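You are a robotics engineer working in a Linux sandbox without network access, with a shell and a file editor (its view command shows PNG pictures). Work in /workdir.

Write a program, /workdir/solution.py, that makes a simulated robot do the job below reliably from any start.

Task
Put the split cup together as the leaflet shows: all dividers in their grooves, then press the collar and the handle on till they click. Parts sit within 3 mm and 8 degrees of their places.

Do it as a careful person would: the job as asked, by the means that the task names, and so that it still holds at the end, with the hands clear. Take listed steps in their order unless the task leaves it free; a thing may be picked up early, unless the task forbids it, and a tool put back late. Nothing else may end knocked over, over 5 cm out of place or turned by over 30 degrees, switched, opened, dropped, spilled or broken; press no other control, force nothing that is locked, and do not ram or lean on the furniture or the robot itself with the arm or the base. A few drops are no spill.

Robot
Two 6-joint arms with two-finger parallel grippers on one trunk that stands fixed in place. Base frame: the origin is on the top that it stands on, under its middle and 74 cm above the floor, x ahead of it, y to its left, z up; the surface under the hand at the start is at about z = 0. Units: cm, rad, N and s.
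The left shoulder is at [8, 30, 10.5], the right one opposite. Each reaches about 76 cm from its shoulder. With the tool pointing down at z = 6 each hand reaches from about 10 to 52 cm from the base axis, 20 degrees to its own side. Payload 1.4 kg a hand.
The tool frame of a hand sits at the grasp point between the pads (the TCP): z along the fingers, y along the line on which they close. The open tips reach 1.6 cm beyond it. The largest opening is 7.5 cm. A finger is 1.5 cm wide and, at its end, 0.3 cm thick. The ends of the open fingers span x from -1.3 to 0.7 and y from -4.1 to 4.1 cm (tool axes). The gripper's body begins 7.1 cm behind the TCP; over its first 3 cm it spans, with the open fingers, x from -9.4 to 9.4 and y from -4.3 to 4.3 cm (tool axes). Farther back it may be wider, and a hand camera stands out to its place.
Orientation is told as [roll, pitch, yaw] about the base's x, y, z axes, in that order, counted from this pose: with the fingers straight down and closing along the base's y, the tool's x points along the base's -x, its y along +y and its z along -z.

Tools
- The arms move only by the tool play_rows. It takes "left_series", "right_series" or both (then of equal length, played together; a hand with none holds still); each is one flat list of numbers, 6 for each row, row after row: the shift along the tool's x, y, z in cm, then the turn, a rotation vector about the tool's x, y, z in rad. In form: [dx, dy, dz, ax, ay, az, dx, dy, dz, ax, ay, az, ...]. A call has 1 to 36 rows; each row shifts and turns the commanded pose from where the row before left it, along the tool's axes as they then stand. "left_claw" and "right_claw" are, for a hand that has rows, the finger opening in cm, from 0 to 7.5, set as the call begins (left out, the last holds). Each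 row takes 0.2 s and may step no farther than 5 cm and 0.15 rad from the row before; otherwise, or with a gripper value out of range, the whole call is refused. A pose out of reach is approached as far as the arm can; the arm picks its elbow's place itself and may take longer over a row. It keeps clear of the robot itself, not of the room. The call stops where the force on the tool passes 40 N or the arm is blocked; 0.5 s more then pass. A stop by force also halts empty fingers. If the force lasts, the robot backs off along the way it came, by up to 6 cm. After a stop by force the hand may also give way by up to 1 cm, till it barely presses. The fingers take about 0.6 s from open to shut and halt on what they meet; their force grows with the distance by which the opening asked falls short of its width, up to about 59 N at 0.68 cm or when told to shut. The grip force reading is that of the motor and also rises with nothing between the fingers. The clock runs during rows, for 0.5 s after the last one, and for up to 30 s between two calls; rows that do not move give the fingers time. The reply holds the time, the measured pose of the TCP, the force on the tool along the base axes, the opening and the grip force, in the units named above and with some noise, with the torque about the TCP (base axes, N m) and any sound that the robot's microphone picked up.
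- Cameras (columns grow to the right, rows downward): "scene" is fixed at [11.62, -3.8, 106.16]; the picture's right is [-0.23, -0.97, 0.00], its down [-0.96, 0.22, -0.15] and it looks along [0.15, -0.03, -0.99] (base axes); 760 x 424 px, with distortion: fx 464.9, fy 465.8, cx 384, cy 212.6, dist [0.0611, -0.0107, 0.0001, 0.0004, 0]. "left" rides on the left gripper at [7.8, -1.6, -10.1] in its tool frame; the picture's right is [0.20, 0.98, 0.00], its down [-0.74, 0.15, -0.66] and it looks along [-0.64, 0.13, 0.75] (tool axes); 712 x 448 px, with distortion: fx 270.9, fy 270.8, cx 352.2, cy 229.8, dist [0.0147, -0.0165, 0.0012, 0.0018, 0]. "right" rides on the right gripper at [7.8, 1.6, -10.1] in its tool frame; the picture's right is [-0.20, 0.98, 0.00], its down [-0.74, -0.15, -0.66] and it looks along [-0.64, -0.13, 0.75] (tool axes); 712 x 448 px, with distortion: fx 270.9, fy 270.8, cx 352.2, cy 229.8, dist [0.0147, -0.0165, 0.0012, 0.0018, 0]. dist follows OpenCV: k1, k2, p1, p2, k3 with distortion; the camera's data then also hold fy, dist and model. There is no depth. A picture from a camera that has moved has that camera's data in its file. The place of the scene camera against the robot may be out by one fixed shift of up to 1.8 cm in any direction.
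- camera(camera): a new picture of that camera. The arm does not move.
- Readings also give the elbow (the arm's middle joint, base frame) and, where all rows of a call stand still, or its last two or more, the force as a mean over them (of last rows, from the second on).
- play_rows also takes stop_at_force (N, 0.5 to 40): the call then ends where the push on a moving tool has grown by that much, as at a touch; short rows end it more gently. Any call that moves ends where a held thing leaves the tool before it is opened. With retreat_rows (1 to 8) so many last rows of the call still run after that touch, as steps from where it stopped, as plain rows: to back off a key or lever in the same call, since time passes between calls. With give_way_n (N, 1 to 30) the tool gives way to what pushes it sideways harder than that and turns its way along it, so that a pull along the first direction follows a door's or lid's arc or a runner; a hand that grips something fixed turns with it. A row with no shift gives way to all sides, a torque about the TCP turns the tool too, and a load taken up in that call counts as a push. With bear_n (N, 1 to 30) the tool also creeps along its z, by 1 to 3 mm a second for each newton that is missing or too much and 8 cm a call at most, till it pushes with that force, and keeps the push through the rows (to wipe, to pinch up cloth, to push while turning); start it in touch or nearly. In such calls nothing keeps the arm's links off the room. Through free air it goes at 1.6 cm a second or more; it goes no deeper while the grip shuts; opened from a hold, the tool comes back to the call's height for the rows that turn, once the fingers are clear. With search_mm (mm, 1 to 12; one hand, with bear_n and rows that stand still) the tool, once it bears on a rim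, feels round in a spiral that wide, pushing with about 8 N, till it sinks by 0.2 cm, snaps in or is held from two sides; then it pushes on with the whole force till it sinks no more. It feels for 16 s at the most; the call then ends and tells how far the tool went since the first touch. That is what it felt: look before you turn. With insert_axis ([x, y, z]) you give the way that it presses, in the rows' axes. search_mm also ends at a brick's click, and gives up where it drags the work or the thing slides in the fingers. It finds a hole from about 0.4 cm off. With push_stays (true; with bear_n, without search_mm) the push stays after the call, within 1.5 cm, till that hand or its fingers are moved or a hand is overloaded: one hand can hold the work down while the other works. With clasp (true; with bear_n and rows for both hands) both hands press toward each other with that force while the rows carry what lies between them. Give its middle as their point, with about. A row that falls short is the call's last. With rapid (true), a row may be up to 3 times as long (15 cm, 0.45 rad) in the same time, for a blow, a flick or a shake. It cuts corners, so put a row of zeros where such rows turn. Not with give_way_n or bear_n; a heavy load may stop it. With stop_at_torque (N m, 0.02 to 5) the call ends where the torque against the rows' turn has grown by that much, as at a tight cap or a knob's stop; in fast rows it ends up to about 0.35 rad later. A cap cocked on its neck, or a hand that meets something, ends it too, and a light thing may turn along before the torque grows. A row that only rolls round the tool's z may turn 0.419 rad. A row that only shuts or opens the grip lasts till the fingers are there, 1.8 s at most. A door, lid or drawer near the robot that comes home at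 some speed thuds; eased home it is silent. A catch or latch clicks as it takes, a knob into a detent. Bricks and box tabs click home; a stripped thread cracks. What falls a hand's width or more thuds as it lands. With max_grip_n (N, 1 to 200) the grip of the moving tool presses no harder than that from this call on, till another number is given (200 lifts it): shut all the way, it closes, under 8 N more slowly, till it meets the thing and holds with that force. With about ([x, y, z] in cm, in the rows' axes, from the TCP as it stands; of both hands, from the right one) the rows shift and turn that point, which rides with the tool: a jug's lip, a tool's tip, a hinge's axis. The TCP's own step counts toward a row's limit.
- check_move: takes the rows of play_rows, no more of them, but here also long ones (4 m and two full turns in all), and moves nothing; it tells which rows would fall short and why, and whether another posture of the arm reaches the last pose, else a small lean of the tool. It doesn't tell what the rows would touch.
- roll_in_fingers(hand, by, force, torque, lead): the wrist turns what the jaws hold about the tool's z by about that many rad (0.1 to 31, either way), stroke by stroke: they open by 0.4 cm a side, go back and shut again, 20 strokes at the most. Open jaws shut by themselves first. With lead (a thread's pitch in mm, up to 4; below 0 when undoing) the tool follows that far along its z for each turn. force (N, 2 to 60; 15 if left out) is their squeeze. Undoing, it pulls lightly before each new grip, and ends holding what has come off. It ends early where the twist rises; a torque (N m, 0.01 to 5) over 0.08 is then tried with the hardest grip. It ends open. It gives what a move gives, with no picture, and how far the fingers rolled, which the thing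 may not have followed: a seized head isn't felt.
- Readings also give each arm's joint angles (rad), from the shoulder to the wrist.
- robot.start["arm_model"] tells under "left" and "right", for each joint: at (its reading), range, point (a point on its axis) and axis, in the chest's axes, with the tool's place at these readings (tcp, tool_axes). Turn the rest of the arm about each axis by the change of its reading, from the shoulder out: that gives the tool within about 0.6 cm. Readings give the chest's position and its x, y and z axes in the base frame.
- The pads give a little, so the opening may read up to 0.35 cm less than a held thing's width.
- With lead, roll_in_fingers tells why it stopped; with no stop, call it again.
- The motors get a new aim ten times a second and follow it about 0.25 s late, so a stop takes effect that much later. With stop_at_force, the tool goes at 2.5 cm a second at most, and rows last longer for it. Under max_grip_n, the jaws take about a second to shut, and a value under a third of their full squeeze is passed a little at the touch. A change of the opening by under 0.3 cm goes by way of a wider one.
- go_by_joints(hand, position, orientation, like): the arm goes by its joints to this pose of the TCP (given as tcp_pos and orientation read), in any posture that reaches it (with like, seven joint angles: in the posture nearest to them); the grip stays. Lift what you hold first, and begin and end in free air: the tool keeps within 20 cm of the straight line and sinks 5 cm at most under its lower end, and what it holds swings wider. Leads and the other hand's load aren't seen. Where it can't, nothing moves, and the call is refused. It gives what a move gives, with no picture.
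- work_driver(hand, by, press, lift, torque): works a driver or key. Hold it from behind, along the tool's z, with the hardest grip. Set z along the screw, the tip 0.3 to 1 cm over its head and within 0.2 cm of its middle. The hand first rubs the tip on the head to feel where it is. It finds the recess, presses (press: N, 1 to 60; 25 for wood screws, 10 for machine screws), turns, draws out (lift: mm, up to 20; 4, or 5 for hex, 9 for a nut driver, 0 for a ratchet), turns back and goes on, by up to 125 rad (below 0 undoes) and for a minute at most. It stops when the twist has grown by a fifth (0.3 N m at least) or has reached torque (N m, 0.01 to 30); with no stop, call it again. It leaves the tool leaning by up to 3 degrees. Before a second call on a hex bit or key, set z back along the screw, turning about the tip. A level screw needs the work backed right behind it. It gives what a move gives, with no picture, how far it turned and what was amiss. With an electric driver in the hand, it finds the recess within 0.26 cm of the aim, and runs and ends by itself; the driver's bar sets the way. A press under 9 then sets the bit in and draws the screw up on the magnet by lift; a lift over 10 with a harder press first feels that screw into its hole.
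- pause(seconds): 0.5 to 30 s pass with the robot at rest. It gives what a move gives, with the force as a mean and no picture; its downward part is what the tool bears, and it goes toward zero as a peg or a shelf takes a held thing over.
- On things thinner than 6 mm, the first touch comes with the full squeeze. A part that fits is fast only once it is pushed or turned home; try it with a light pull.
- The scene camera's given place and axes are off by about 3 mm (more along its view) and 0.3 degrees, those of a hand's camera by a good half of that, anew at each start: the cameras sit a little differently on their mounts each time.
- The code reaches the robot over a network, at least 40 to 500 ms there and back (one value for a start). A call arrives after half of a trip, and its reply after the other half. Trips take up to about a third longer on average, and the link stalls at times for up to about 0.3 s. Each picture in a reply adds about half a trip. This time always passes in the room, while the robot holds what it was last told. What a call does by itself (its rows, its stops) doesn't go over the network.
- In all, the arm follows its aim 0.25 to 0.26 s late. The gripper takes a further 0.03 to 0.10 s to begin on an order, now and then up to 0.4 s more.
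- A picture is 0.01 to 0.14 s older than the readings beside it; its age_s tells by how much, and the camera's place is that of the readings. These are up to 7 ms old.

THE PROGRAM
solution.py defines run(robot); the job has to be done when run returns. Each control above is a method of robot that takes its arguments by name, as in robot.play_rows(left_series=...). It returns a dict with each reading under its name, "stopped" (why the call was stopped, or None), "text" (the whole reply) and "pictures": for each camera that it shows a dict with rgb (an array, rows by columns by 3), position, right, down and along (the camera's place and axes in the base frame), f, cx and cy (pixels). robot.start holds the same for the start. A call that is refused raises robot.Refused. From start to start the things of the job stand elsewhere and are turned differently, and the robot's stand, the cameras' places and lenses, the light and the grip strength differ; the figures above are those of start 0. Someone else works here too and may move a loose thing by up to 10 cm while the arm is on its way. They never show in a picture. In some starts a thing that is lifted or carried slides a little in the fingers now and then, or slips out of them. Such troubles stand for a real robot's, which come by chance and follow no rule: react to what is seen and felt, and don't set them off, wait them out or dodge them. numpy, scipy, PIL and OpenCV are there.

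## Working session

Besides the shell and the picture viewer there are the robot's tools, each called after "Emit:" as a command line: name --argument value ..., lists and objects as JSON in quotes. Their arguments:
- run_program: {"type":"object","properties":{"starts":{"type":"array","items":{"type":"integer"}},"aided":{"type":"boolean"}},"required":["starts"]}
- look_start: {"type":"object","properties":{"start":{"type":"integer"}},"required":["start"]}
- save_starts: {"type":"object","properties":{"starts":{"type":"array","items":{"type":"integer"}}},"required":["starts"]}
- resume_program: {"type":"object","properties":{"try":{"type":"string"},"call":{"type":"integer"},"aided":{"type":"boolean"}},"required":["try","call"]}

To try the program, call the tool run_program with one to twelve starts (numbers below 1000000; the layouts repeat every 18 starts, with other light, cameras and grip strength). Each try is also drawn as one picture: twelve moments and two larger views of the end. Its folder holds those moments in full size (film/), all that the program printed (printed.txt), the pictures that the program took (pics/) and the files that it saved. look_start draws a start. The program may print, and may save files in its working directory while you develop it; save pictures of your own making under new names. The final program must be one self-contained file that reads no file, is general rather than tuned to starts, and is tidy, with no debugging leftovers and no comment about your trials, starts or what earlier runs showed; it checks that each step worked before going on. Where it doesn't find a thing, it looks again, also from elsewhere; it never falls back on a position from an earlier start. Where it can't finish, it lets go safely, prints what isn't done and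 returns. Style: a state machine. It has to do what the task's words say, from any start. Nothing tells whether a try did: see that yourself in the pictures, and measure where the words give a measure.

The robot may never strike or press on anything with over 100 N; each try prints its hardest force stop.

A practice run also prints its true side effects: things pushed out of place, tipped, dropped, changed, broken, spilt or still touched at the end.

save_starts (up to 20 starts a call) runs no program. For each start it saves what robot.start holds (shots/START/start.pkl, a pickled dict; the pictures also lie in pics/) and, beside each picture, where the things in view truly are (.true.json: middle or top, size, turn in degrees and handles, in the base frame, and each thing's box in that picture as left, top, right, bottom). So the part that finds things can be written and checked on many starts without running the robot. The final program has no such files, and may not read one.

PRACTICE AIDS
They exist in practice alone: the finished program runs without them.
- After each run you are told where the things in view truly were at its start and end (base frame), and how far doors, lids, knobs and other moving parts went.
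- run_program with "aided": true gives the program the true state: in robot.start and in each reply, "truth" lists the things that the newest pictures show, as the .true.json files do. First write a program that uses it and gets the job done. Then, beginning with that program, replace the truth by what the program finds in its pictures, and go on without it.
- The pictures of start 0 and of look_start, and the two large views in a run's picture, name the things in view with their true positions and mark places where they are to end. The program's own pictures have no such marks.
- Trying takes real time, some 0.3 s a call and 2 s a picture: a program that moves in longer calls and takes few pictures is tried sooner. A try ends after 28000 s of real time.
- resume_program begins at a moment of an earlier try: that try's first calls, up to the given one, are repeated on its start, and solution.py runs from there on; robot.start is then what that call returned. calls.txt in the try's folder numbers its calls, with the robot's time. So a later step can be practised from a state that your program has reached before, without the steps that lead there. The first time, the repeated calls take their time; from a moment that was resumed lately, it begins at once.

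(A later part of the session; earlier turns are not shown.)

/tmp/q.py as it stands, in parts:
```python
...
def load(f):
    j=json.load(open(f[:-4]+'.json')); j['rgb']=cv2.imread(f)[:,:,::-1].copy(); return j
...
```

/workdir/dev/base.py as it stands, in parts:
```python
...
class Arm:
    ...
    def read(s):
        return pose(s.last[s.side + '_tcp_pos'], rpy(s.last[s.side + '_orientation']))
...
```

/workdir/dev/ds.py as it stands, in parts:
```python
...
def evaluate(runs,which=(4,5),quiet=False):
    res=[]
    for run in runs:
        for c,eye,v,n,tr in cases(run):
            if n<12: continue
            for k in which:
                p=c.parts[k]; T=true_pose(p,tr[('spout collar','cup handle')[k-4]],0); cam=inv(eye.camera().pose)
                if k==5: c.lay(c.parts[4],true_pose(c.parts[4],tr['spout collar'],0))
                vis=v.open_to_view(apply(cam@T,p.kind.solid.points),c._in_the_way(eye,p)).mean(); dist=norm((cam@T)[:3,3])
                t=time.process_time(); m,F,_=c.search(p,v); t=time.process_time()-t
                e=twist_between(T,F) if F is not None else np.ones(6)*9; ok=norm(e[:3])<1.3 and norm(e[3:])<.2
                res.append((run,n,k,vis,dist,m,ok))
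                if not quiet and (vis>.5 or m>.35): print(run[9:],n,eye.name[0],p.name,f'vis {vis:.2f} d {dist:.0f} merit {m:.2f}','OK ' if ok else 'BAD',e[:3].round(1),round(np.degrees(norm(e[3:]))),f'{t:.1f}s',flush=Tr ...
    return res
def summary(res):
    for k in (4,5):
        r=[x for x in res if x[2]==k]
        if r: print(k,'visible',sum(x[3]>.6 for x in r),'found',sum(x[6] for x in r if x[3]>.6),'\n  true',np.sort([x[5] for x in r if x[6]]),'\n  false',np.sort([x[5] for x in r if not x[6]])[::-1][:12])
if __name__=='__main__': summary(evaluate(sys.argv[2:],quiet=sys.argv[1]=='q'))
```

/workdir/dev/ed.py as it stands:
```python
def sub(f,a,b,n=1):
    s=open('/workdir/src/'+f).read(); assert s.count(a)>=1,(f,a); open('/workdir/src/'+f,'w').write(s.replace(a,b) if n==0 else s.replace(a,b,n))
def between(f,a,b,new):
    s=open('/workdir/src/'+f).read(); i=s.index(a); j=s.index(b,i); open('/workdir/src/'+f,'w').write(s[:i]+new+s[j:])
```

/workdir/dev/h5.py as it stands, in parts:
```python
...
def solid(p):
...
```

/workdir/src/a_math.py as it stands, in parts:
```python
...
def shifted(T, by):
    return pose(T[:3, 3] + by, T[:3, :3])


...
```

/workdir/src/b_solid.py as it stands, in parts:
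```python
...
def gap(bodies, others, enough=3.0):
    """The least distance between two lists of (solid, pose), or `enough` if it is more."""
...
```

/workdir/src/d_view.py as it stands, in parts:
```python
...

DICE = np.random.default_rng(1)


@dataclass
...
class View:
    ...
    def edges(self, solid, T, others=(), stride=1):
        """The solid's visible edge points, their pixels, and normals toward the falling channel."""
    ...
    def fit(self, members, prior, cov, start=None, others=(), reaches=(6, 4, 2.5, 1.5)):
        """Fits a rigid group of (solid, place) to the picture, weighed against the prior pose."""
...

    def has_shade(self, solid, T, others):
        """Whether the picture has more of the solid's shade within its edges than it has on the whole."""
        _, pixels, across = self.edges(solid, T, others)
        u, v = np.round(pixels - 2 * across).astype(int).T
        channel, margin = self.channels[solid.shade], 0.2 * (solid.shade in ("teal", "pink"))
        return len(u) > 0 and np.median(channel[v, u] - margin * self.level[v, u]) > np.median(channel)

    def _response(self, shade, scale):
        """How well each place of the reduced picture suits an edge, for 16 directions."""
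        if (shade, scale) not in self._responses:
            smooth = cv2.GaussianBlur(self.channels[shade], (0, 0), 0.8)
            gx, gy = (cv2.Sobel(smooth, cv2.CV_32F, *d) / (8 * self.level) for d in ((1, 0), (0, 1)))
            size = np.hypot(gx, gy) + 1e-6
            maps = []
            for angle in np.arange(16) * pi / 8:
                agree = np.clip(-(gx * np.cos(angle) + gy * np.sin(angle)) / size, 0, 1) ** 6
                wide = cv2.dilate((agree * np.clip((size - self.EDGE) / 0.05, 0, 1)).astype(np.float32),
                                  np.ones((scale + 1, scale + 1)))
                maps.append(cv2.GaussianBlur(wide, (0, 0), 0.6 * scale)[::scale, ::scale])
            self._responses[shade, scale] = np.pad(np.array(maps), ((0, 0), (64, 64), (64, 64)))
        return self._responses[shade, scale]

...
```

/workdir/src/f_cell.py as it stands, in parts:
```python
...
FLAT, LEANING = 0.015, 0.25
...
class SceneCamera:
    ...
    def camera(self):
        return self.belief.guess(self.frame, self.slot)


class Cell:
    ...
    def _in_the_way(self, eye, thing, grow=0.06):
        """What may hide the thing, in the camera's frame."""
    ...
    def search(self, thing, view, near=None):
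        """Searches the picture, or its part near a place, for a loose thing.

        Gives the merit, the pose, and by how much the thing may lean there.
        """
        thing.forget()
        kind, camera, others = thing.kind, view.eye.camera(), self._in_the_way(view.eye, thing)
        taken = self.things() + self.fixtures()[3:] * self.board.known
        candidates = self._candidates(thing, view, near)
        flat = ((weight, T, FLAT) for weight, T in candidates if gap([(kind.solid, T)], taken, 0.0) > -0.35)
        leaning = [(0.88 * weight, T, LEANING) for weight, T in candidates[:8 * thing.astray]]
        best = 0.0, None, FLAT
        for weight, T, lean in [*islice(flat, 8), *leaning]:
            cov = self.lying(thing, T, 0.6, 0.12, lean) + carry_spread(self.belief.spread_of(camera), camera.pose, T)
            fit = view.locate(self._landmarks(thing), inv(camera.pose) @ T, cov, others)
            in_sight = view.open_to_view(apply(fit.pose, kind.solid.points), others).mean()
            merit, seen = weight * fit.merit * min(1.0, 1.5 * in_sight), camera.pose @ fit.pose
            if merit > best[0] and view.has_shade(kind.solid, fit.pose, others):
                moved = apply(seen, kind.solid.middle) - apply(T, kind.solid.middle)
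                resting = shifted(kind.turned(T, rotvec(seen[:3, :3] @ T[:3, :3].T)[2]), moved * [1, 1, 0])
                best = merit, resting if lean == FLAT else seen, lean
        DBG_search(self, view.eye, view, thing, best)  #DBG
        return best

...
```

Emit:
run_program --starts '[51,52,53,54,55,56,57,58]'

```text
start 51: the program ran to its end; ended at 647 s after 377 calls; force stops 0; side effects: none; picture: runs/015_start51/film.png
truly, at the start (base frame, cm): tall divider middle [26.5, 16.0, 7.2], turned -90.0 degrees; tall divider middle [33.5, 28.0, 7.2], turned -90.0 degrees; short divider middle [26.5, 28.0, 6.3], turned -90.0 degrees; short divider middle [33.5, 16.0, 6.3], turned -90.0 degrees; spout collar middle [24.6, -16.3, 2.7], turned -115.0 degrees; cup handle middle [45.8, -6.5, 2.6], turned -9.0 degrees; divider board middle [35.5, 2.0, 3.4], turned -90.0 degrees; split cup middle [29.5, 0.9, 5.3], turned -90.0 degrees; split cup leaflet middle [63.0, 2.0, 13.3], turned -90.0 degrees; folded teal painting shirt middle [38.0, 66.5, 3.1], turned -89.0 degrees; folded teal painting shirt middle [39.0, 66.9, 1.0], turned -91.0 degrees
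truly, at the end (base frame, cm): tall divider middle [30.4, 2.0, 7.6], turned -90.0 degrees; tall divider middle [28.7, 2.0, 7.6], turned -90.0 degrees; short divider middle [27.0, 2.0, 6.7], turned -90.0 degrees; short divider middle [32.1, 1.9, 6.7], turned -90.0 degrees; spout collar middle [29.5, 3.3, 8.7], turned -90.0 degrees; cup handle middle [29.5, -5.4, 5.4], turned -90.0 degrees; split cup middle [29.5, 0.9, 5.3], turned -90.0 degrees; divider board middle [35.5, 2.0, 3.4], turned -90.0 degrees; folded teal painting shirt middle [38.0, 66.5, 3.1], turned -89.0 degrees
The cup is put together.

start 52: the program ran to its end; ended at 683 s after 328 calls; force stops 0; side effects: none; picture: runs/015_start52/film.png
truly, at the start (base frame, cm): tall divider middle [26.5, 1.0, 7.2], turned -90.0 degrees; tall divider middle [33.5, 13.0, 7.2], turned -90.0 degrees; short divider middle [26.5, 13.0, 6.3], turned -90.0 degrees; short divider middle [33.5, 1.0, 6.3], turned -90.0 degrees; spout collar middle [23.5, -31.5, 2.7], turned 58.0 degrees; cup handle middle [41.6, -0.3, 2.6], turned -45.0 degrees; split cup middle [29.5, -14.1, 5.3], turned -90.0 degrees; divider board middle [35.5, -13.0, 3.4], turned -90.0 degrees; folded teal painting shirt middle [38.0, 51.5, 3.1], turned -89.0 degrees; folded teal painting shirt middle [39.0, 51.9, 1.0], turned -91.0 degrees; split cup leaflet middle [63.0, -13.0, 13.3], turned -90.0 degrees
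truly, at the end (base frame, cm): tall divider middle [30.4, -13.0, 7.6], turned -90.0 degrees; tall divider middle [28.6, -13.0, 7.6], turned -90.0 degrees; short divider middle [27.0, -13.0, 6.7], turned -90.0 degrees; short divider middle [32.1, -13.0, 6.7], turned -90.0 degrees; spout collar middle [29.5, -11.6, 8.7], turned -90.0 degrees; cup handle middle [29.5, -20.4, 5.4], turned -90.0 degrees; split cup middle [29.5, -14.0, 5.3], turned -90.0 degrees; divider board middle [35.5, -13.0, 3.4], turned -90.0 degrees; split cup leaflet middle [63.0, -13.0, 13.3], turned -90.0 degrees
pick: the handle is no longer where it was
The cup is put together.

start 53: the program ran to its end; ended at 686 s after 329 calls; force stops 0; side effects: none; picture: runs/015_start53/film.png
truly, at the start (base frame, cm): tall divider middle [26.5, 6.0, 7.2], turned -90.0 degrees; tall divider middle [33.5, 18.0, 7.2], turned -90.0 degrees; short divider middle [26.5, 18.0, 6.3], turned -90.0 degrees; short divider middle [33.5, 6.0, 6.3], turned -90.0 degrees; spout collar middle [24.3, -30.6, 2.7], turned 171.0 degrees; cup handle middle [37.2, -8.4, 2.6], turned 35.0 degrees; split cup middle [29.5, -9.1, 5.3], turned -90.0 degrees; divider board middle [35.5, -8.0, 3.4], turned -90.0 degrees; folded teal painting shirt middle [38.0, 56.5, 3.1], turned -89.0 degrees; folded teal painting shirt middle [39.0, 56.9, 1.0], turned -91.0 degrees; split cup leaflet middle [63.0, -8.0, 13.3], turned -90.0 degrees
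truly, at the end (base frame, cm): tall divider middle [30.4, -8.1, 7.6], turned -90.0 degrees; tall divider middle [28.7, -8.1, 7.6], turned -90.0 degrees; short divider middle [27.0, -8.1, 6.7], turned -90.0 degrees; short divider middle [32.1, -8.0, 6.7], turned -90.0 degrees; spout collar middle [29.6, -6.7, 8.7], turned -90.0 degrees; cup handle middle [29.6, -15.5, 5.4], turned -90.0 degrees; folded teal painting shirt middle [38.0, 56.5, 3.1], turned -89.0 degrees; split cup middle [29.6, -9.1, 5.3], turned -90.0 degrees; divider board middle [35.5, -8.0, 3.4], turned -90.0 degrees; split cup leaflet middle [63.0, -8.0, 13.3], turned -90.0 degrees
The cup is put together.

start 54: the program ran to its end; ended at 656 s after 351 calls; force stops 0; side effects: none; picture: runs/015_start54/film.png
truly, at the start (base frame, cm): tall divider middle [26.5, 6.0, 7.2], turned -90.0 degrees; tall divider middle [33.5, 18.0, 7.2], turned -90.0 degrees; short divider middle [26.5, 18.0, 6.3], turned -90.0 degrees; short divider middle [33.5, 6.0, 6.3], turned -90.0 degrees; spout collar middle [38.0, -35.1, 2.7], turned -168.0 degrees; cup handle middle [47.3, -14.1, 2.6], turned 137.0 degrees; split cup middle [29.5, -9.1, 5.3], turned -90.0 degrees; divider board middle [35.5, -8.0, 3.4], turned -90.0 degrees; folded teal painting shirt middle [38.0, 56.5, 3.1], turned -89.0 degrees; folded teal painting shirt middle [39.0, 56.9, 1.0], turned -91.0 degrees; split cup leaflet middle [63.1, -10.8, 13.3], turned -90.0 degrees
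truly, at the end (base frame, cm): tall divider middle [30.4, -8.1, 7.6], turned -90.0 degrees; tall divider middle [28.7, -8.1, 7.6], turned -90.0 degrees; short divider middle [27.0, -8.1, 6.7], turned -90.0 degrees; short divider middle [32.0, -8.1, 6.7], turned -90.0 degrees; spout collar middle [29.5, -6.7, 8.7], turned -90.0 degrees; cup handle middle [29.5, -15.5, 5.4], turned -89.0 degrees; folded teal painting shirt middle [38.0, 56.5, 3.1], turned -89.0 degrees; split cup middle [29.5, -9.1, 5.3], turned -90.0 degrees; divider board middle [35.5, -8.0, 3.4], turned -90.0 degrees; split cup leaflet middle [63.1, -10.8, 13.3], turned -90.0 degrees
The cup is put together.

start 55: the program ran to its end; ended at 936 s after 379 calls; force stops 0; side effects: none; picture: runs/015_start55/film.png
truly, at the start (base frame, cm): tall divider middle [26.5, 6.0, 7.2], turned -90.0 degrees; tall divider middle [33.5, 18.0, 7.2], turned -90.0 degrees; short divider middle [26.5, 18.0, 6.3], turned -90.0 degrees; short divider middle [33.5, 6.0, 6.3], turned -90.0 degrees; spout collar middle [29.8, -24.7, 2.7], turned 135.0 degrees; cup handle middle [42.7, 9.4, 2.6], turned -104.0 degrees; split cup middle [29.5, -9.1, 5.3], turned -90.0 degrees; divider board middle [35.5, -8.0, 3.4], turned -90.0 degrees; folded teal painting shirt middle [38.0, 56.5, 3.1], turned -89.0 degrees; folded teal painting shirt middle [39.0, 56.9, 1.0], turned -91.0 degrees; split cup leaflet middle [63.0, -8.0, 13.3], turned -90.0 degrees; red long-sleeved shirt middle [11.2, 57.4, 2.5]
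truly, at the end (base frame, cm): tall divider middle [30.4, -8.1, 7.6], turned -90.0 degrees; tall divider middle [28.6, -8.1, 7.6], turned -90.0 degrees; short divider middle [27.0, -8.1, 6.7], turned -90.0 degrees; short divider middle [32.0, -8.0, 6.7], turned -90.0 degrees; spout collar middle [29.5, -6.7, 8.7], turned -90.0 degrees; cup handle middle [29.5, -15.4, 5.4], turned -90.0 degrees; folded teal painting shirt middle [38.0, 56.5, 3.1], turned -89.0 degrees; folded teal painting shirt middle [39.0, 56.9, 1.0], turned -91.0 degrees; split cup middle [29.5, -9.1, 5.3], turned -90.0 degrees; divider board middle [35.5, -8.0, 3.4], turned -90.0 degrees; red long-sleeved shirt middle [11.2, 57.4, 2.5]
find: the collar is not to be seen
The cup is put together.

start 56: the program ran to its end; ended at 784 s after 350 calls; force stops 0; side effects: none; picture: runs/015_start56/film.png
truly, at the start (base frame, cm): tall divider middle [26.5, 16.0, 7.2], turned -90.0 degrees; tall divider middle [33.5, 28.0, 7.2], turned -90.0 degrees; short divider middle [26.5, 28.0, 6.3], turned -90.0 degrees; short divider middle [33.5, 16.0, 6.3], turned -90.0 degrees; spout collar middle [34.8, -26.2, 2.7], turned -5.0 degrees; cup handle middle [26.4, -24.3, 2.6], turned 179.0 degrees; divider board middle [35.5, 2.0, 3.4], turned -90.0 degrees; split cup middle [29.5, 0.9, 5.3], turned -90.0 degrees; split cup leaflet middle [63.0, 2.0, 13.3], turned -90.0 degrees; folded teal painting shirt middle [38.0, 66.5, 3.1], turned -89.0 degrees; folded teal painting shirt middle [39.0, 66.9, 1.0], turned -91.0 degrees
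truly, at the end (base frame, cm): tall divider middle [30.3, 2.0, 7.6], turned -90.0 degrees; tall divider middle [28.6, 2.0, 7.6], turned -90.0 degrees; short divider middle [27.0, 2.0, 6.7], turned -90.0 degrees; short divider middle [32.0, 2.0, 6.7], turned -90.0 degrees; spout collar middle [29.5, 3.3, 8.7], turned -90.0 degrees; cup handle middle [29.5, -5.4, 5.4], turned -90.0 degrees; split cup middle [29.5, 0.9, 5.3], turned -90.0 degrees; folded teal painting shirt middle [38.0, 66.5, 3.1], turned -89.0 degrees; divider board middle [35.5, 2.0, 3.4], turned -90.0 degrees; folded teal painting shirt middle [39.0, 66.9, 1.0], turned -91.0 degrees
The cup is put together.

start 57: the program ran to its end; ended at 681 s after 294 calls; force stops 0; side effects: none; picture: runs/015_start57/film.png
truly, at the start (base frame, cm): tall divider middle [26.5, 16.0, 7.2], turned -90.0 degrees; tall divider middle [33.5, 28.0, 7.2], turned -90.0 degrees; short divider middle [26.5, 28.0, 6.3], turned -90.0 degrees; short divider middle [33.5, 16.0, 6.3], turned -90.0 degrees; spout collar middle [24.6, -22.3, 2.7], turned 135.0 degrees; cup handle middle [47.7, 4.5, 2.6], turned -131.0 degrees; divider board middle [35.5, 2.0, 3.4], turned -90.0 degrees; split cup middle [29.5, 0.9, 5.3], turned -90.0 degrees; split cup leaflet middle [63.0, 2.0, 13.3], turned -90.0 degrees; folded teal painting shirt middle [38.0, 66.5, 3.1], turned -89.0 degrees; folded teal painting shirt middle [39.0, 66.9, 1.0], turned -91.0 degrees
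truly, at the end (base frame, cm): tall divider middle [30.4, 2.0, 7.6], turned -90.0 degrees; tall divider middle [28.7, 1.9, 7.6], turned -90.0 degrees; short divider middle [27.0, 2.0, 6.7], turned -90.0 degrees; short divider middle [32.1, 2.0, 6.7], turned -90.0 degrees; spout collar middle [29.5, 3.3, 8.7], turned -90.0 degrees; cup handle middle [29.5, -5.4, 5.4], turned -90.0 degrees; folded teal painting shirt middle [38.0, 66.5, 3.1], turned -89.0 degrees; split cup middle [29.6, 0.9, 5.3], turned -90.0 degrees; folded teal painting shirt middle [39.0, 66.9, 1.0], turned -91.0 degrees; divider board middle [35.5, 2.0, 3.4], turned -90.0 degrees
The cup is put together.

start 58: the program ran to its end; ended at 1288 s after 430 calls; force stops 0; side effects: none; picture: runs/015_start58/film.png
truly, at the start (base frame, cm): tall divider middle [26.5, 6.0, 7.2], turned -90.0 degrees; tall divider middle [33.5, 18.0, 7.2], turned -90.0 degrees; short divider middle [26.5, 18.0, 6.3], turned -90.0 degrees; short divider middle [33.5, 6.0, 6.3], turned -90.0 degrees; spout collar middle [22.5, -29.3, 2.7], turned -14.0 degrees; cup handle middle [44.3, -22.0, 3.6], turned -154.0 degrees; split cup middle [29.5, -9.1, 5.3], turned -90.0 degrees; divider board middle [35.5, -8.0, 3.4], turned -90.0 degrees; folded teal painting shirt middle [38.0, 56.5, 3.1], turned -89.0 degrees; folded teal painting shirt middle [39.0, 56.9, 1.0], turned -91.0 degrees; split cup leaflet middle [63.0, -8.0, 13.3], turned -90.0 degrees
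truly, at the end (base frame, cm): tall divider middle [30.4, -8.0, 7.6], turned -90.0 degrees; tall divider middle [28.6, -8.0, 7.6], turned -90.0 degrees; short divider middle [26.9, -8.0, 6.7], turned -90.0 degrees; short divider middle [32.0, -8.0, 6.7], turned -90.0 degrees; spout collar middle [29.5, -6.7, 8.7], turned -90.0 degrees; cup handle middle [29.5, -15.4, 5.4], turned -90.0 degrees; split cup middle [29.5, -9.1, 5.3], turned -90.0 degrees; divider board middle [35.5, -8.0, 3.4], turned -90.0 degrees; split cup leaflet middle [63.0, -8.0, 13.3], turned -90.0 degrees
find: the handle is not to be seen
The cup is put together.
```

```bash
cd /workdir/dev; cat > st.py <<'E'
import sys,glob,re,collections
for d in sorted(glob.glob(f'/workdir/runs/{sys.argv[1]}*')):
    L=open(d+'/log.txt').read().splitlines(); c=collections.Counter(); order=[]
    for l in L:
        m=re.search(r'STATE (\w+) (.*)',l)
        if m:
            if m[2] not in order: order.append(m[2])
            c[m[1],m[2]]+=1
    F=[abs(float(x)) for l in L for m in re.findall(r' F \[(.*?)\]',l) for x in m.split(',')]
    print(d[-11:],'engage',[c['engage',p] for p in order if p!='None'],'press',sum(v for k,v in c.items() if k[0]=='press'),'snaps',sum('snap' in l and '!!' in l for l in L),'rank1/2',sum('rank1' in l for l in L),sum('rank2' in l for l in L),'REJ',sum('REJ' in l and 'cup' not in l for l in L),'Fmax',max(F),[l.split('!!')[1][:60] for l in L if '!!' in l and 'snap' not in l][:3])
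E
python3 st.py 015; ./lg 015_start55 0 400 | grep -n "search\|TROUBLE\|STATE find\|collar'," | cut -c1-150; ./lg 015_start58 0 430 | grep -n "search\|TROUBLE\|STATE find\|collar'," | cut -c1-150
```

```text
015_start51 engage [2, 5, 1, 3, 1, 1] press 0 snaps 2 rank1/2 2 0 REJ 3 Fmax 9.5 []
015_start52 engage [3, 1, 1, 1, 1, 1] press 0 snaps 2 rank1/2 8 0 REJ 3 Fmax 11.4 []
015_start53 engage [1, 3, 2, 1, 1, 1] press 0 snaps 2 rank1/2 4 0 REJ 4 Fmax 6.8 []
015_start54 engage [3, 3, 2, 3, 1, 1] press 0 snaps 2 rank1/2 3 0 REJ 4 Fmax 7.3 [" right None ['right hand out of reach, approached as far as ", " right None ['right hand out of reach, approached as far as "]
015_start55 engage [1, 2, 2, 1, 1, 1] press 0 snaps 2 rank1/2 4 0 REJ 2 Fmax 7.3 []
015_start56 engage [1, 1, 2, 2, 1, 2] press 0 snaps 2 rank1/2 5 0 REJ 2 Fmax 18.1 []
015_start57 engage [2, 1, 2, 1, 1, 1] press 0 snaps 2 rank1/2 3 0 REJ 2 Fmax 5.6 []
015_start58 engage [2, 2, 2, 1, 2, 1] press 0 snaps 2 rank1/2 4 0 REJ 1 Fmax 7.6 []
2:[4] search right:cup .73 (([28.48, -9.12, 5.3]), -94, ([., ., 1.]))
6:[17] STATE find first tall
7:[19] search scene:collar .49 (([30.09, -24.92, 2.64]), 132, ([., ., 1.]))
8:[21] search right:collar .51 (([29.55, -26.87, 2.64]), 137, ([., ., 1.]))
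9:[23] search right:collar .45 (([27.76, -32.09, 2.64]), 134, ([., ., 1.]))
10:[25] search right:collar .34 (([27.93, -32.13, 2.64]), 134, ([., ., 1.]))
11:[28] search left:collar .40 (([27.88, -31.89, 2.64]), 133, ([., ., 1.]))
12:[31] search right:collar .20 (([31.25, -8.48, 2.64]), -179, ([., ., 1.]))
13:[33] search right:collar .28 (([27.97, -31.91, 2.64]), 134, ([., ., 1.]))
14:[36] search left:collar .24 (([47.23, 4.91, 2.64]), -89, ([., ., 1.]))
15:[39] search right:collar .16 (([45.51, 10.11, 2.64]), 28, ([., ., 1.]))
16:[42] search left:collar .26 (([45.65, 9.63, 2.64]), 89, ([., ., 1.]))
17:[45] search right:collar .36 (([28.17, -32.19, 2.64]), 134, ([., ., 1.]))
18:[47] search scene:handle .64 (([43.11, 9.66, 2.58]), -103, ([., 1., .]))
19:[49] search left:handle .66 (([42.59, 10.19, 2.58]), -103, ([., 1., .]))
20:[51] search left:handle .60 (([42.5 , 9.97, 2.58]), -103, ([., 1., .]))
133:[229] STATE find collar
134:[232] search scene:collar .36 (([27.73, -31.95, 2.64]), 132, ([., ., 1.]))
135:[234] search right:collar .13 (([39.51, 6.01, 2.64]), -112, ([., ., 1.]))
136:[236] search right:collar .30 (([27.96, -31.75, 2.64]), 134, ([., ., 1.]))
137:[239] search left:collar .20 (([32.06, -6.07, 2.64]), -175, ([., ., 1.]))
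138:[242] search right:collar .11 (([39.68, 2.73, 2.64]), -144, ([., ., 1.]))
139:[245] search left:collar .16 (([36.34, 16.94, 2.64]), -40, ([., ., 1.]))
140:[248] search right:collar .36 (([28.37, -32.22, 2.64]), 134, ([., ., 1.]))
141:[248] TROUBLE the collar is not to be seen
143:[250] STATE find collar
144:[252] search scene:collar .56 (([28.88, -8.74, 9.57]), 91, ([-.03, . , -1.]))
145:[254] search right:collar .09 (([29.89, -.43, 3.03]), -94, ([.04, .08, 1.]))
146:[256] search right:collar .01 (([34.18, -7.31, 2.64]), 90, ([., ., 1.]))
147:[258] search right:collar .39 (([28.05, -8.46, 9.57]), 2, ([-.03, . , -1.]))
148:[260] search right:collar .35 (([27.95, -31.81, 2.69]), 135, ([.04, -.01, 1.]))
149:[263] search left:collar .36 (([27.91, -12.89, 10.61]), 93, ([.24, -.12, -.96]))
150:[266] search right:collar .27 (([30.55, -8.37, 9.57]), 180, ([-.03, . , -1.]))
151:[269] search left:collar .17 (([38.07, 17.76, 2.64]), -179, ([., ., 1.]))
152:[272] search right:collar .42 (([28.26, -32.52, 2.76]), 135, ([-.07, .02, -1.]))
153:[274] search right:collar .61 (([28.14, -31.83, 2.64]), 135, ([., ., 1.]))
154:[276] search right:collar .56 (([28.19, -31.95, 2.64]), 134, ([., ., 1.]))
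155:[276] [('collar', ([28.35, -31.97, 2.64])), ('handle', ([42.51, 10.11, 2.57]))]
2:[4] search right:cup .77 (([29.99, -8.21, 5.3]), -91, ([., ., 1.]))
5:[17] STATE find first tall
6:[19] search scene:collar .57 (([22.1 , -29.66, 2.64]), -15, ([., ., 1.]))
7:[21] search right:collar .68 (([21.78, -29.51, 2.64]), -14, ([., ., 1.]))
8:[23] search right:collar .72 (([21.75, -29.53, 2.64]), -14, ([., ., 1.]))
9:[25] search scene:handle .56 (([43.82, -22.14, 3.63]), -154, ([.51, . , .86]))
10:[27] search right:handle .24 (([47.31, -22.05, 3.63]), -21, ([.51, . , .86]))
11:[29] search right:handle .36 (([48.9 , -24.46, 2.58]), -2, ([., -1., .]))
12:[31] search right:handle .42 (([48.01, -25.32, 2.58]), -1, ([., -1., .]))
13:[33] search right:handle .34 (([44.33, -21.9 , 2.58]), -17, ([., -1., .]))
14:[35] search right:handle .34 (([49.07, -25.1 , 2.58]), -1, ([., -1., .]))
15:[37] search right:handle .31 (([47.15, -23.49, 2.58]), -154, ([., 1., .]))
16:[40] search left:handle .42 (([27.49, 7.25, 3.63]), -81, ([.51, . , .86]))
17:[42] search left:handle .38 (([32.37, 5.52, 3.63]), -106, ([.51, . , .86]))
18:[44] search left:handle .51 (([26.65, 7.49, 3.63]), 88, ([.51, . , .86]))
19:[48] search right:handle .36 (([26.52, 10.08, 3.63]), -88, ([.51, . , .86]))
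20:[50] search right:handle .41 (([43.46, -22.48, 3.63]), -159, ([.51, . , .86]))
21:[53] search left:handle .45 (([51.43, 10.93, 2.58]), 179, ([., 1., .]))
22:[55] search left:handle .20 (([49.7 , 7.92, 2.58]), -1, ([., -1., .]))
23:[57] search left:handle .54 (([51.25, 10.14, 1.83]), -99, ([.51, . , .86]))
24:[59] search left:handle .34 (([51.07, 9.07, 3.63]), -109, ([.51, . , .86]))
25:[62] search right:handle .41 (([18.93, -30.09, 3.63]), 80, ([.51, . , .86]))
26:[64] search right:handle .39 (([22.75, -35.29, 3.63]), -16, ([.51, . , .86]))
27:[66] search right:handle .43 (([24.12, -32.97, 2.58]), -104, ([., -1., .]))
28:[68] search right:handle .40 (([21.25, -34.6 , 3.63]), -180, ([.51, . , .86]))
29:[68] [('collar', ([21.62, -29.59, 2.66]))]
185:[326] STATE find handle
186:[329] search scene:handle .51 (([44.82, -23.48, 3.63]), 39, ([.51, . , .86]))
187:[331] search right:handle .24 (([47.51, -22.53, 3.63]), -23, ([.51, . , .86]))
188:[333] search right:handle .30 (([42.3 , -24.14, 3.63]), -3, ([.51, . , .86]))
189:[335] search right:handle .22 (([31.83, -14.18, 2.58]), 89, ([., 1., .]))
190:[337] search right:handle .38 (([44.1 , -23.81, 3.63]), -147, ([.51, . , .86]))
191:[340] search left:handle .36 (([28.41, 5.86, 2.58]), 180, ([., 1., .]))
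192:[343] search right:handle .40 (([48.29, -23.35, 2.58]), 1, ([., -1., .]))
193:[346] search left:handle .36 (([34.54, 17.64, 2.58]), 179, ([., 1., .]))
194:[349] search right:handle .41 (([17.96, -39.21, 3.63]), -86, ([.51, . , .86]))
195:[351] search right:handle .34 (([21.69, -45.07, 1.83]), -180, ([.51, . , .86]))
196:[353] search right:handle .39 (([18.48, -38.87, 3.63]), -94, ([.51, . , .86]))
197:[353] TROUBLE the handle is not to be seen
199:[355] STATE find handle
200:[357] search scene:handle .61 (([23.87, -7.07, 10.63]), 88, ([.51, . , .86]))
201:[359] search right:handle .45 (([27.41, -9.6 , 9.58]), 179, ([., -1., .]))
202:[361] search right:handle .45 (([25.51, -9.84, 10.25]), 180, ([-.07, -1. , -.02]))
203:[363] search right:handle .42 (([28.7 , -7.97, 11.6]), -82, ([-1. , .01, .05]))
204:[366] search left:handle .46 (([26.63, -5.38, 10.63]), 180, ([.51, . , .86]))
205:[369] search right:handle .60 (([31.04, -10.73, 8.77]), -90, ([-.05, -1. , -.02]))
206:[371] search right:handle .49 (([29.06, -10.98, 9.8]), 178, ([-.02, -1. , -.07]))
207:[373] search right:handle .50 (([27.56, -8.16, 11.66]), 89, ([-.1 , .24, -.97]))
208:[375] search right:handle .42 (([26.13, -10.53, 9.68]), 0, ([-.04, 1. , -.07]))
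209:[378] search right:handle .33 (([30.42, -11.54, 10.21]), 12, ([-.26, .95, -.2]))
210:[381] search left:handle .53 (([31.02, -2.21, 11.52]), 175, ([-1. , .01, .07]))
211:[384] search right:handle .48 (([26.94, 5.09, 4.45]), 176, ([-.99, -.14, -.01]))
212:[386] search right:handle .51 (([30.2 , -7.65, 10.21]), -1, ([-.07, -1. , -.]))
213:[388] search right:handle .57 (([28.29, -8.25, 9.97]), 180, ([.1 , .99, .09]))
214:[391] search left:handle .34 (([30.3 , -9.41, 10.]), 1, ([.02, 1. , -.03]))
215:[394] search right:handle .48 (([43.33, -22.56, 3.56]), -156, ([.53, -.01, .85]))
216:[396] search right:handle .61 (([43.53, -22.65, 3.42]), -156, ([.52, .02, .85]))
217:[398] search right:handle .49 (([43.47, -22.63, 3.43]), -155, ([.54, -.02, .84]))
218:[398] [('collar', ([29. , -7.08, 8.64])), ('handle', ([43.53, -22.64, 3.38]))]
```

```bash
cd /workdir/dev; cat > sv.py <<'E'
import sys,glob,cv2,numpy as np
run=sys.argv[1]; ims=[]
import pickle
L=pickle.load(open(f'/workdir/runs/{run}/calls.pkl','rb'))[1]
for n in map(int,sys.argv[2:]):
    fs=sorted(glob.glob(f'/workdir/runs/{run}/fits/{n:04d}_*.jpg'))
    (c,p),=L[n-1][2]['pictures'].items(); im=cv2.imdecode(p['png'],1)
    if c!='scene': im=im[::-1,::-1]
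    ims.append(np.hstack([cv2.resize(im,(477,300),interpolation=cv2.INTER_AREA),cv2.imread(fs[-1])]))
if len(ims)%2: ims.append(ims[0]*0)
cv2.imwrite('/tmp/a.png',np.vstack([np.hstack(ims[i:i+2]) for i in range(0,len(ims),2)]))
E
python3 sv.py 015_start55 19 23 25 28 33 232 274 252
```

```text
(no output)
```

View /tmp/a.png

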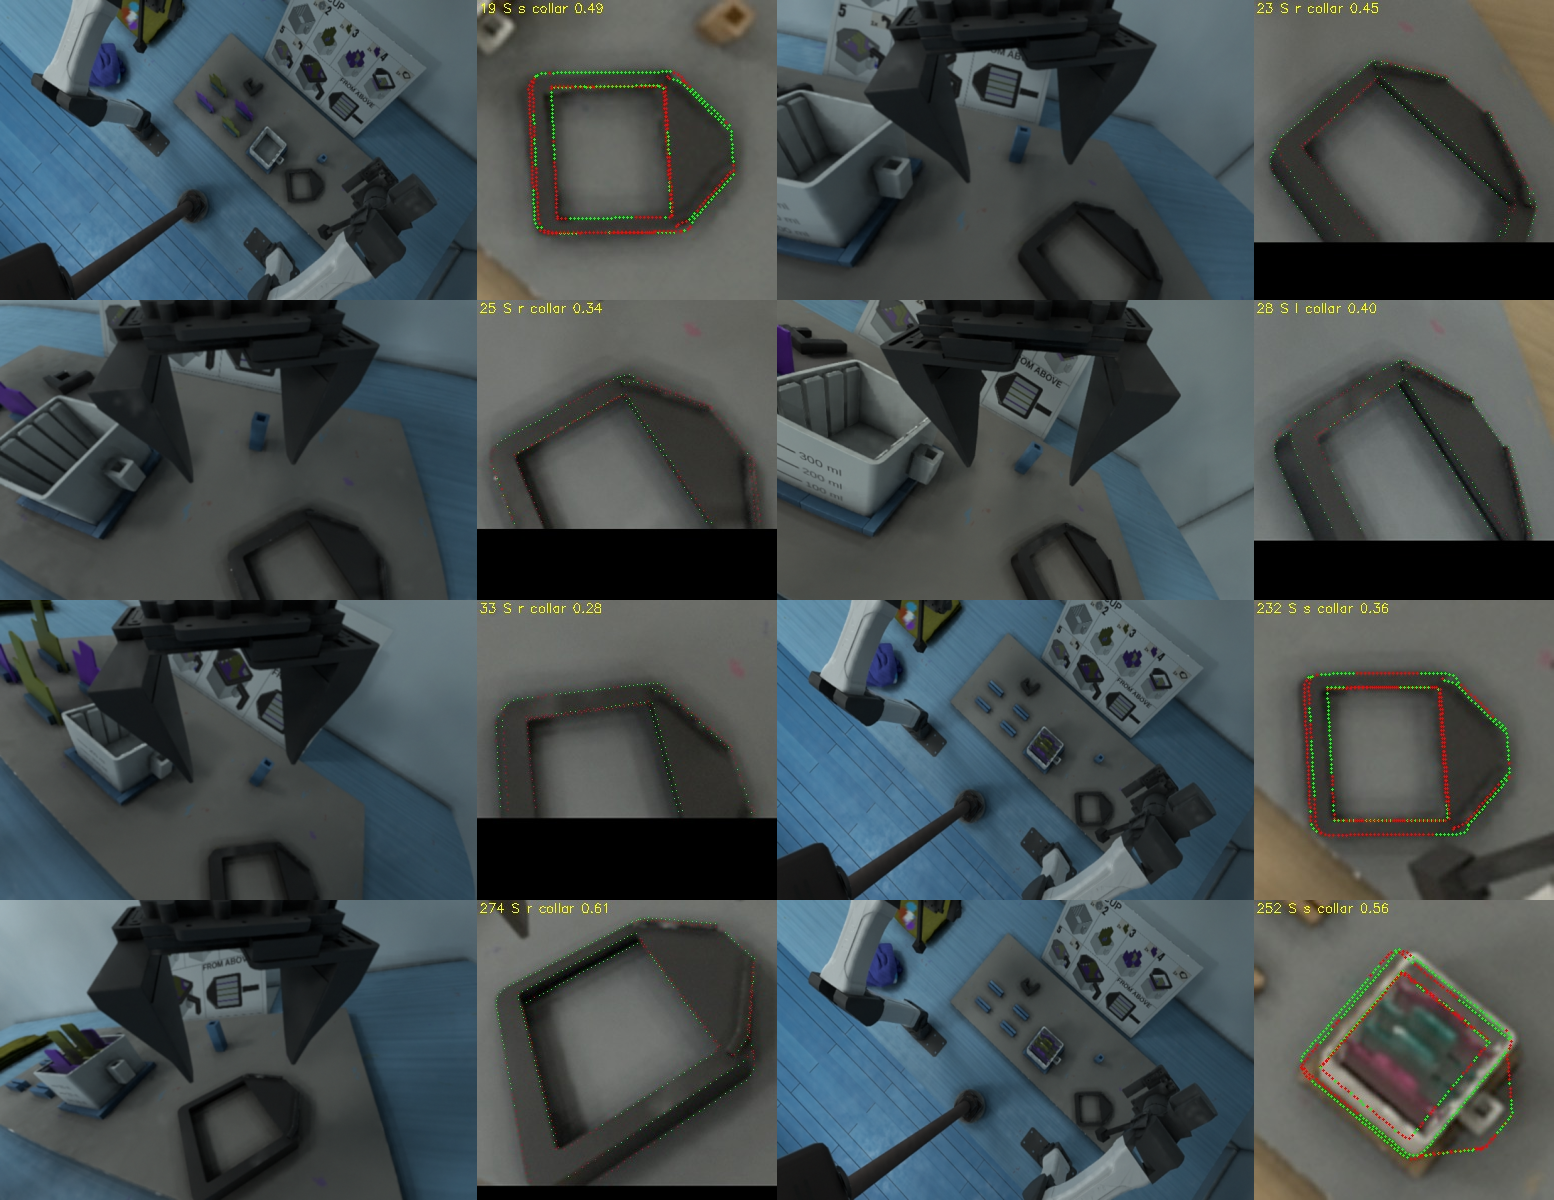

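```bash
cd /workdir/dev; sed -i 's/im=cv2.imdecode(p\[.png.\],1)$/im=cv2.imdecode(p["png"],1)[:,:,::-1]/' sv.py; python3 sv.py 015_start58 25 27 29 31 33 50 396 398
```

```text
(no output)
```

View /tmp/a.png

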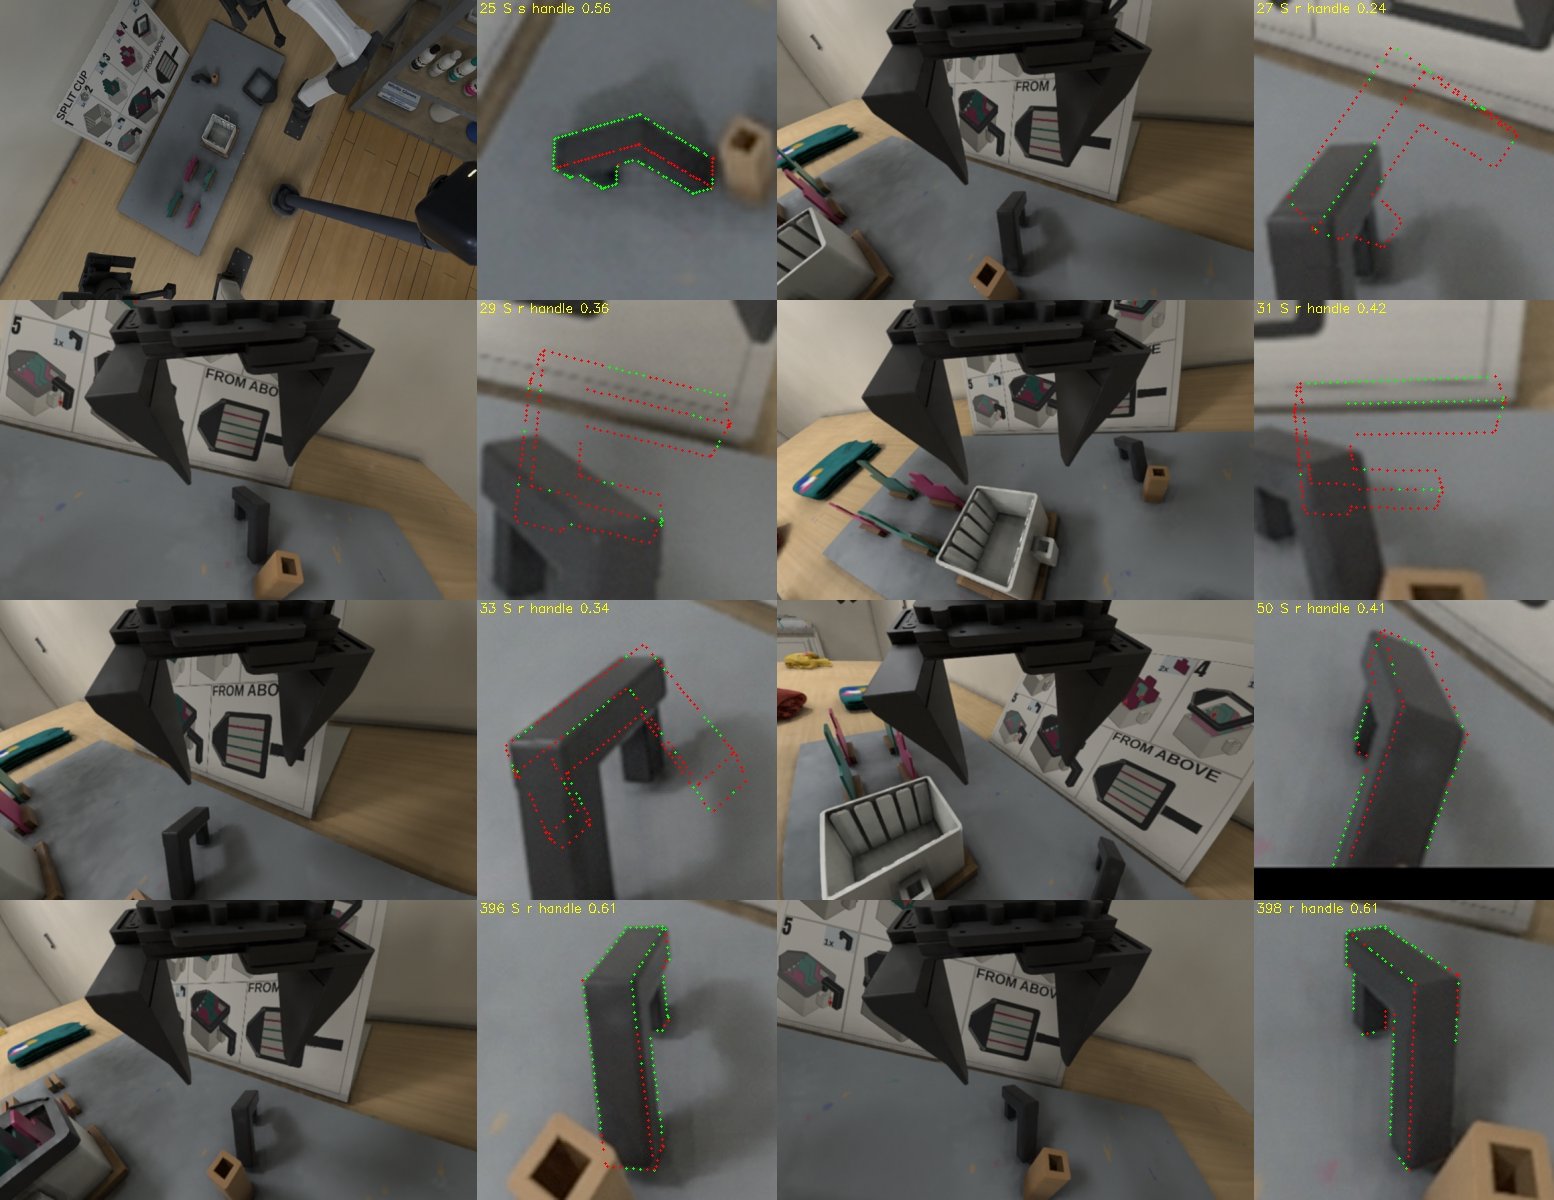

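```bash
cd /workdir/dev; python3 - <<'E'
from ed import *
between('d_view.py','    def has_shade','    def _response','''    def shade_share(self, solid, T, others):
        """The share of the spots just within the solid's edges that have its shade, and no divider's colour instead."""
        _, pixels, across = self.edges(solid, T, others)
        u, v = np.round(pixels - 2 * across).astype(int).T
        above = {shade: (channel[v, u] - np.median(channel[::4, ::4])) / self.level[v, u] for shade, channel in self.channels.items()}
        right = above[solid.shade] > (0.2 if solid.shade in COLOURS else 0.0)
        if solid.shade == "dark":
            right &= np.max([above[colour] for colour in COLOURS], axis=0) < 0.2
        return right.sum() / max(len(right), 1)

''')
sub('d_view.py','DICE = np.random.default_rng(1)\n','DICE = np.random.default_rng(1)\nCOLOURS = ("teal", "pink")\n')
sub('f_cell.py','view.has_shade(kind.solid, fit.pose, others):','view.shade_share(kind.solid, fit.pose, others) > 0.5:')
sub('f_cell.py','''        flat = ((weight, T, FLAT) for weight, T in candidates if gap([(kind.solid, T)], taken, 0.0) > -0.35)
''','''        flat = ((weight, T, FLAT) for weight, T in candidates
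                if any(gap([(kind.solid, shifted(T, 0.8 * way))], taken, 0.0) > -0.3 for way in (0 * X, X, -X, Y, -Y)))
''')
s=open('ds.py').read()
s=s.replace("res.append((run,n,k,vis,dist,m,ok))","sh=0 if F is None else v.shade_share(p.kind.solid,inv(eye.camera().pose)@F,c._in_the_way(eye,p)); res.append((run,n,k,vis,dist,m,ok,sh))")
s=s.replace("""'\\n  true',np.sort([x[5] for x in r if x[6]]),'\\n  false',np.sort([x[5] for x in r if not x[6]])[::-1][:12])""","""'\\n  true',*[f'{x[5]*100:.0f}/{x[7]*100:.0f}' for x in sorted(r,key=lambda x:x[5]) if x[6]],'\\n  false',*[f'{x[5]*100:.0f}/{x[7]*100:.0f}' for x in sorted(r,key=lambda x:-x[5]) if not x[6]][:14])""")
open('ds.py','w').write(s)
E
cat > ev <<'E'
(python3 ds.py ${1:-q} 010_start20 010_start24 007_start2 015_start58 015_start52 > /tmp/o1 2>&1 &  python3 ds.py ${1:-q} 010_start29 010_start35 007_start7 015_start51 015_start53 015_start56 > /tmp/o2 2>&1; wait); cat /tmp/o1 /tmp/o2
E
timeout 570 bash ev
```

```text
(no output)
```

```bash
cd /workdir/dev; ps aux | grep "ds.py" | grep -v grep | cut -c1-160; cat /tmp/o1 /tmp/o2; grep -n "shade_share\|0.8 \* way" ../src/*.py | cut -c1-160
```

```text
../src/d_view.py:145:    def shade_share(self, solid, T, others):
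../src/f_cell.py:225:                if any(gap([(kind.solid, shifted(T, 0.8 * way))], taken, 0.0) > -0.3 for way in (0 * X, X, -X, Y, -Y)))
../src/f_cell.py:233:            if merit > best[0] and view.shade_share(kind.solid, fit.pose, others) > 0.5:
```

```bash
cd /workdir/dev; export OMP_NUM_THREADS=1 OPENBLAS_NUM_THREADS=1; cat > ev <<'E'
export OMP_NUM_THREADS=1 OPENBLAS_NUM_THREADS=1
(python3 ds.py ${1:-v} 010_start20 010_start24 015_start58 015_start52 > /tmp/o1 2>&1 &  python3 ds.py ${1:-v} 010_start29 010_start35 007_start7 015_start51 015_start53 015_start56 > /tmp/o2 2>&1; wait); grep -h -A2 "visible" /tmp/o1 /tmp/o2
E
time bash ev
```

```text
Still running in the background as job /tmp/bash_jobs.1000/a407ce12a3ca (pid 7155).
```

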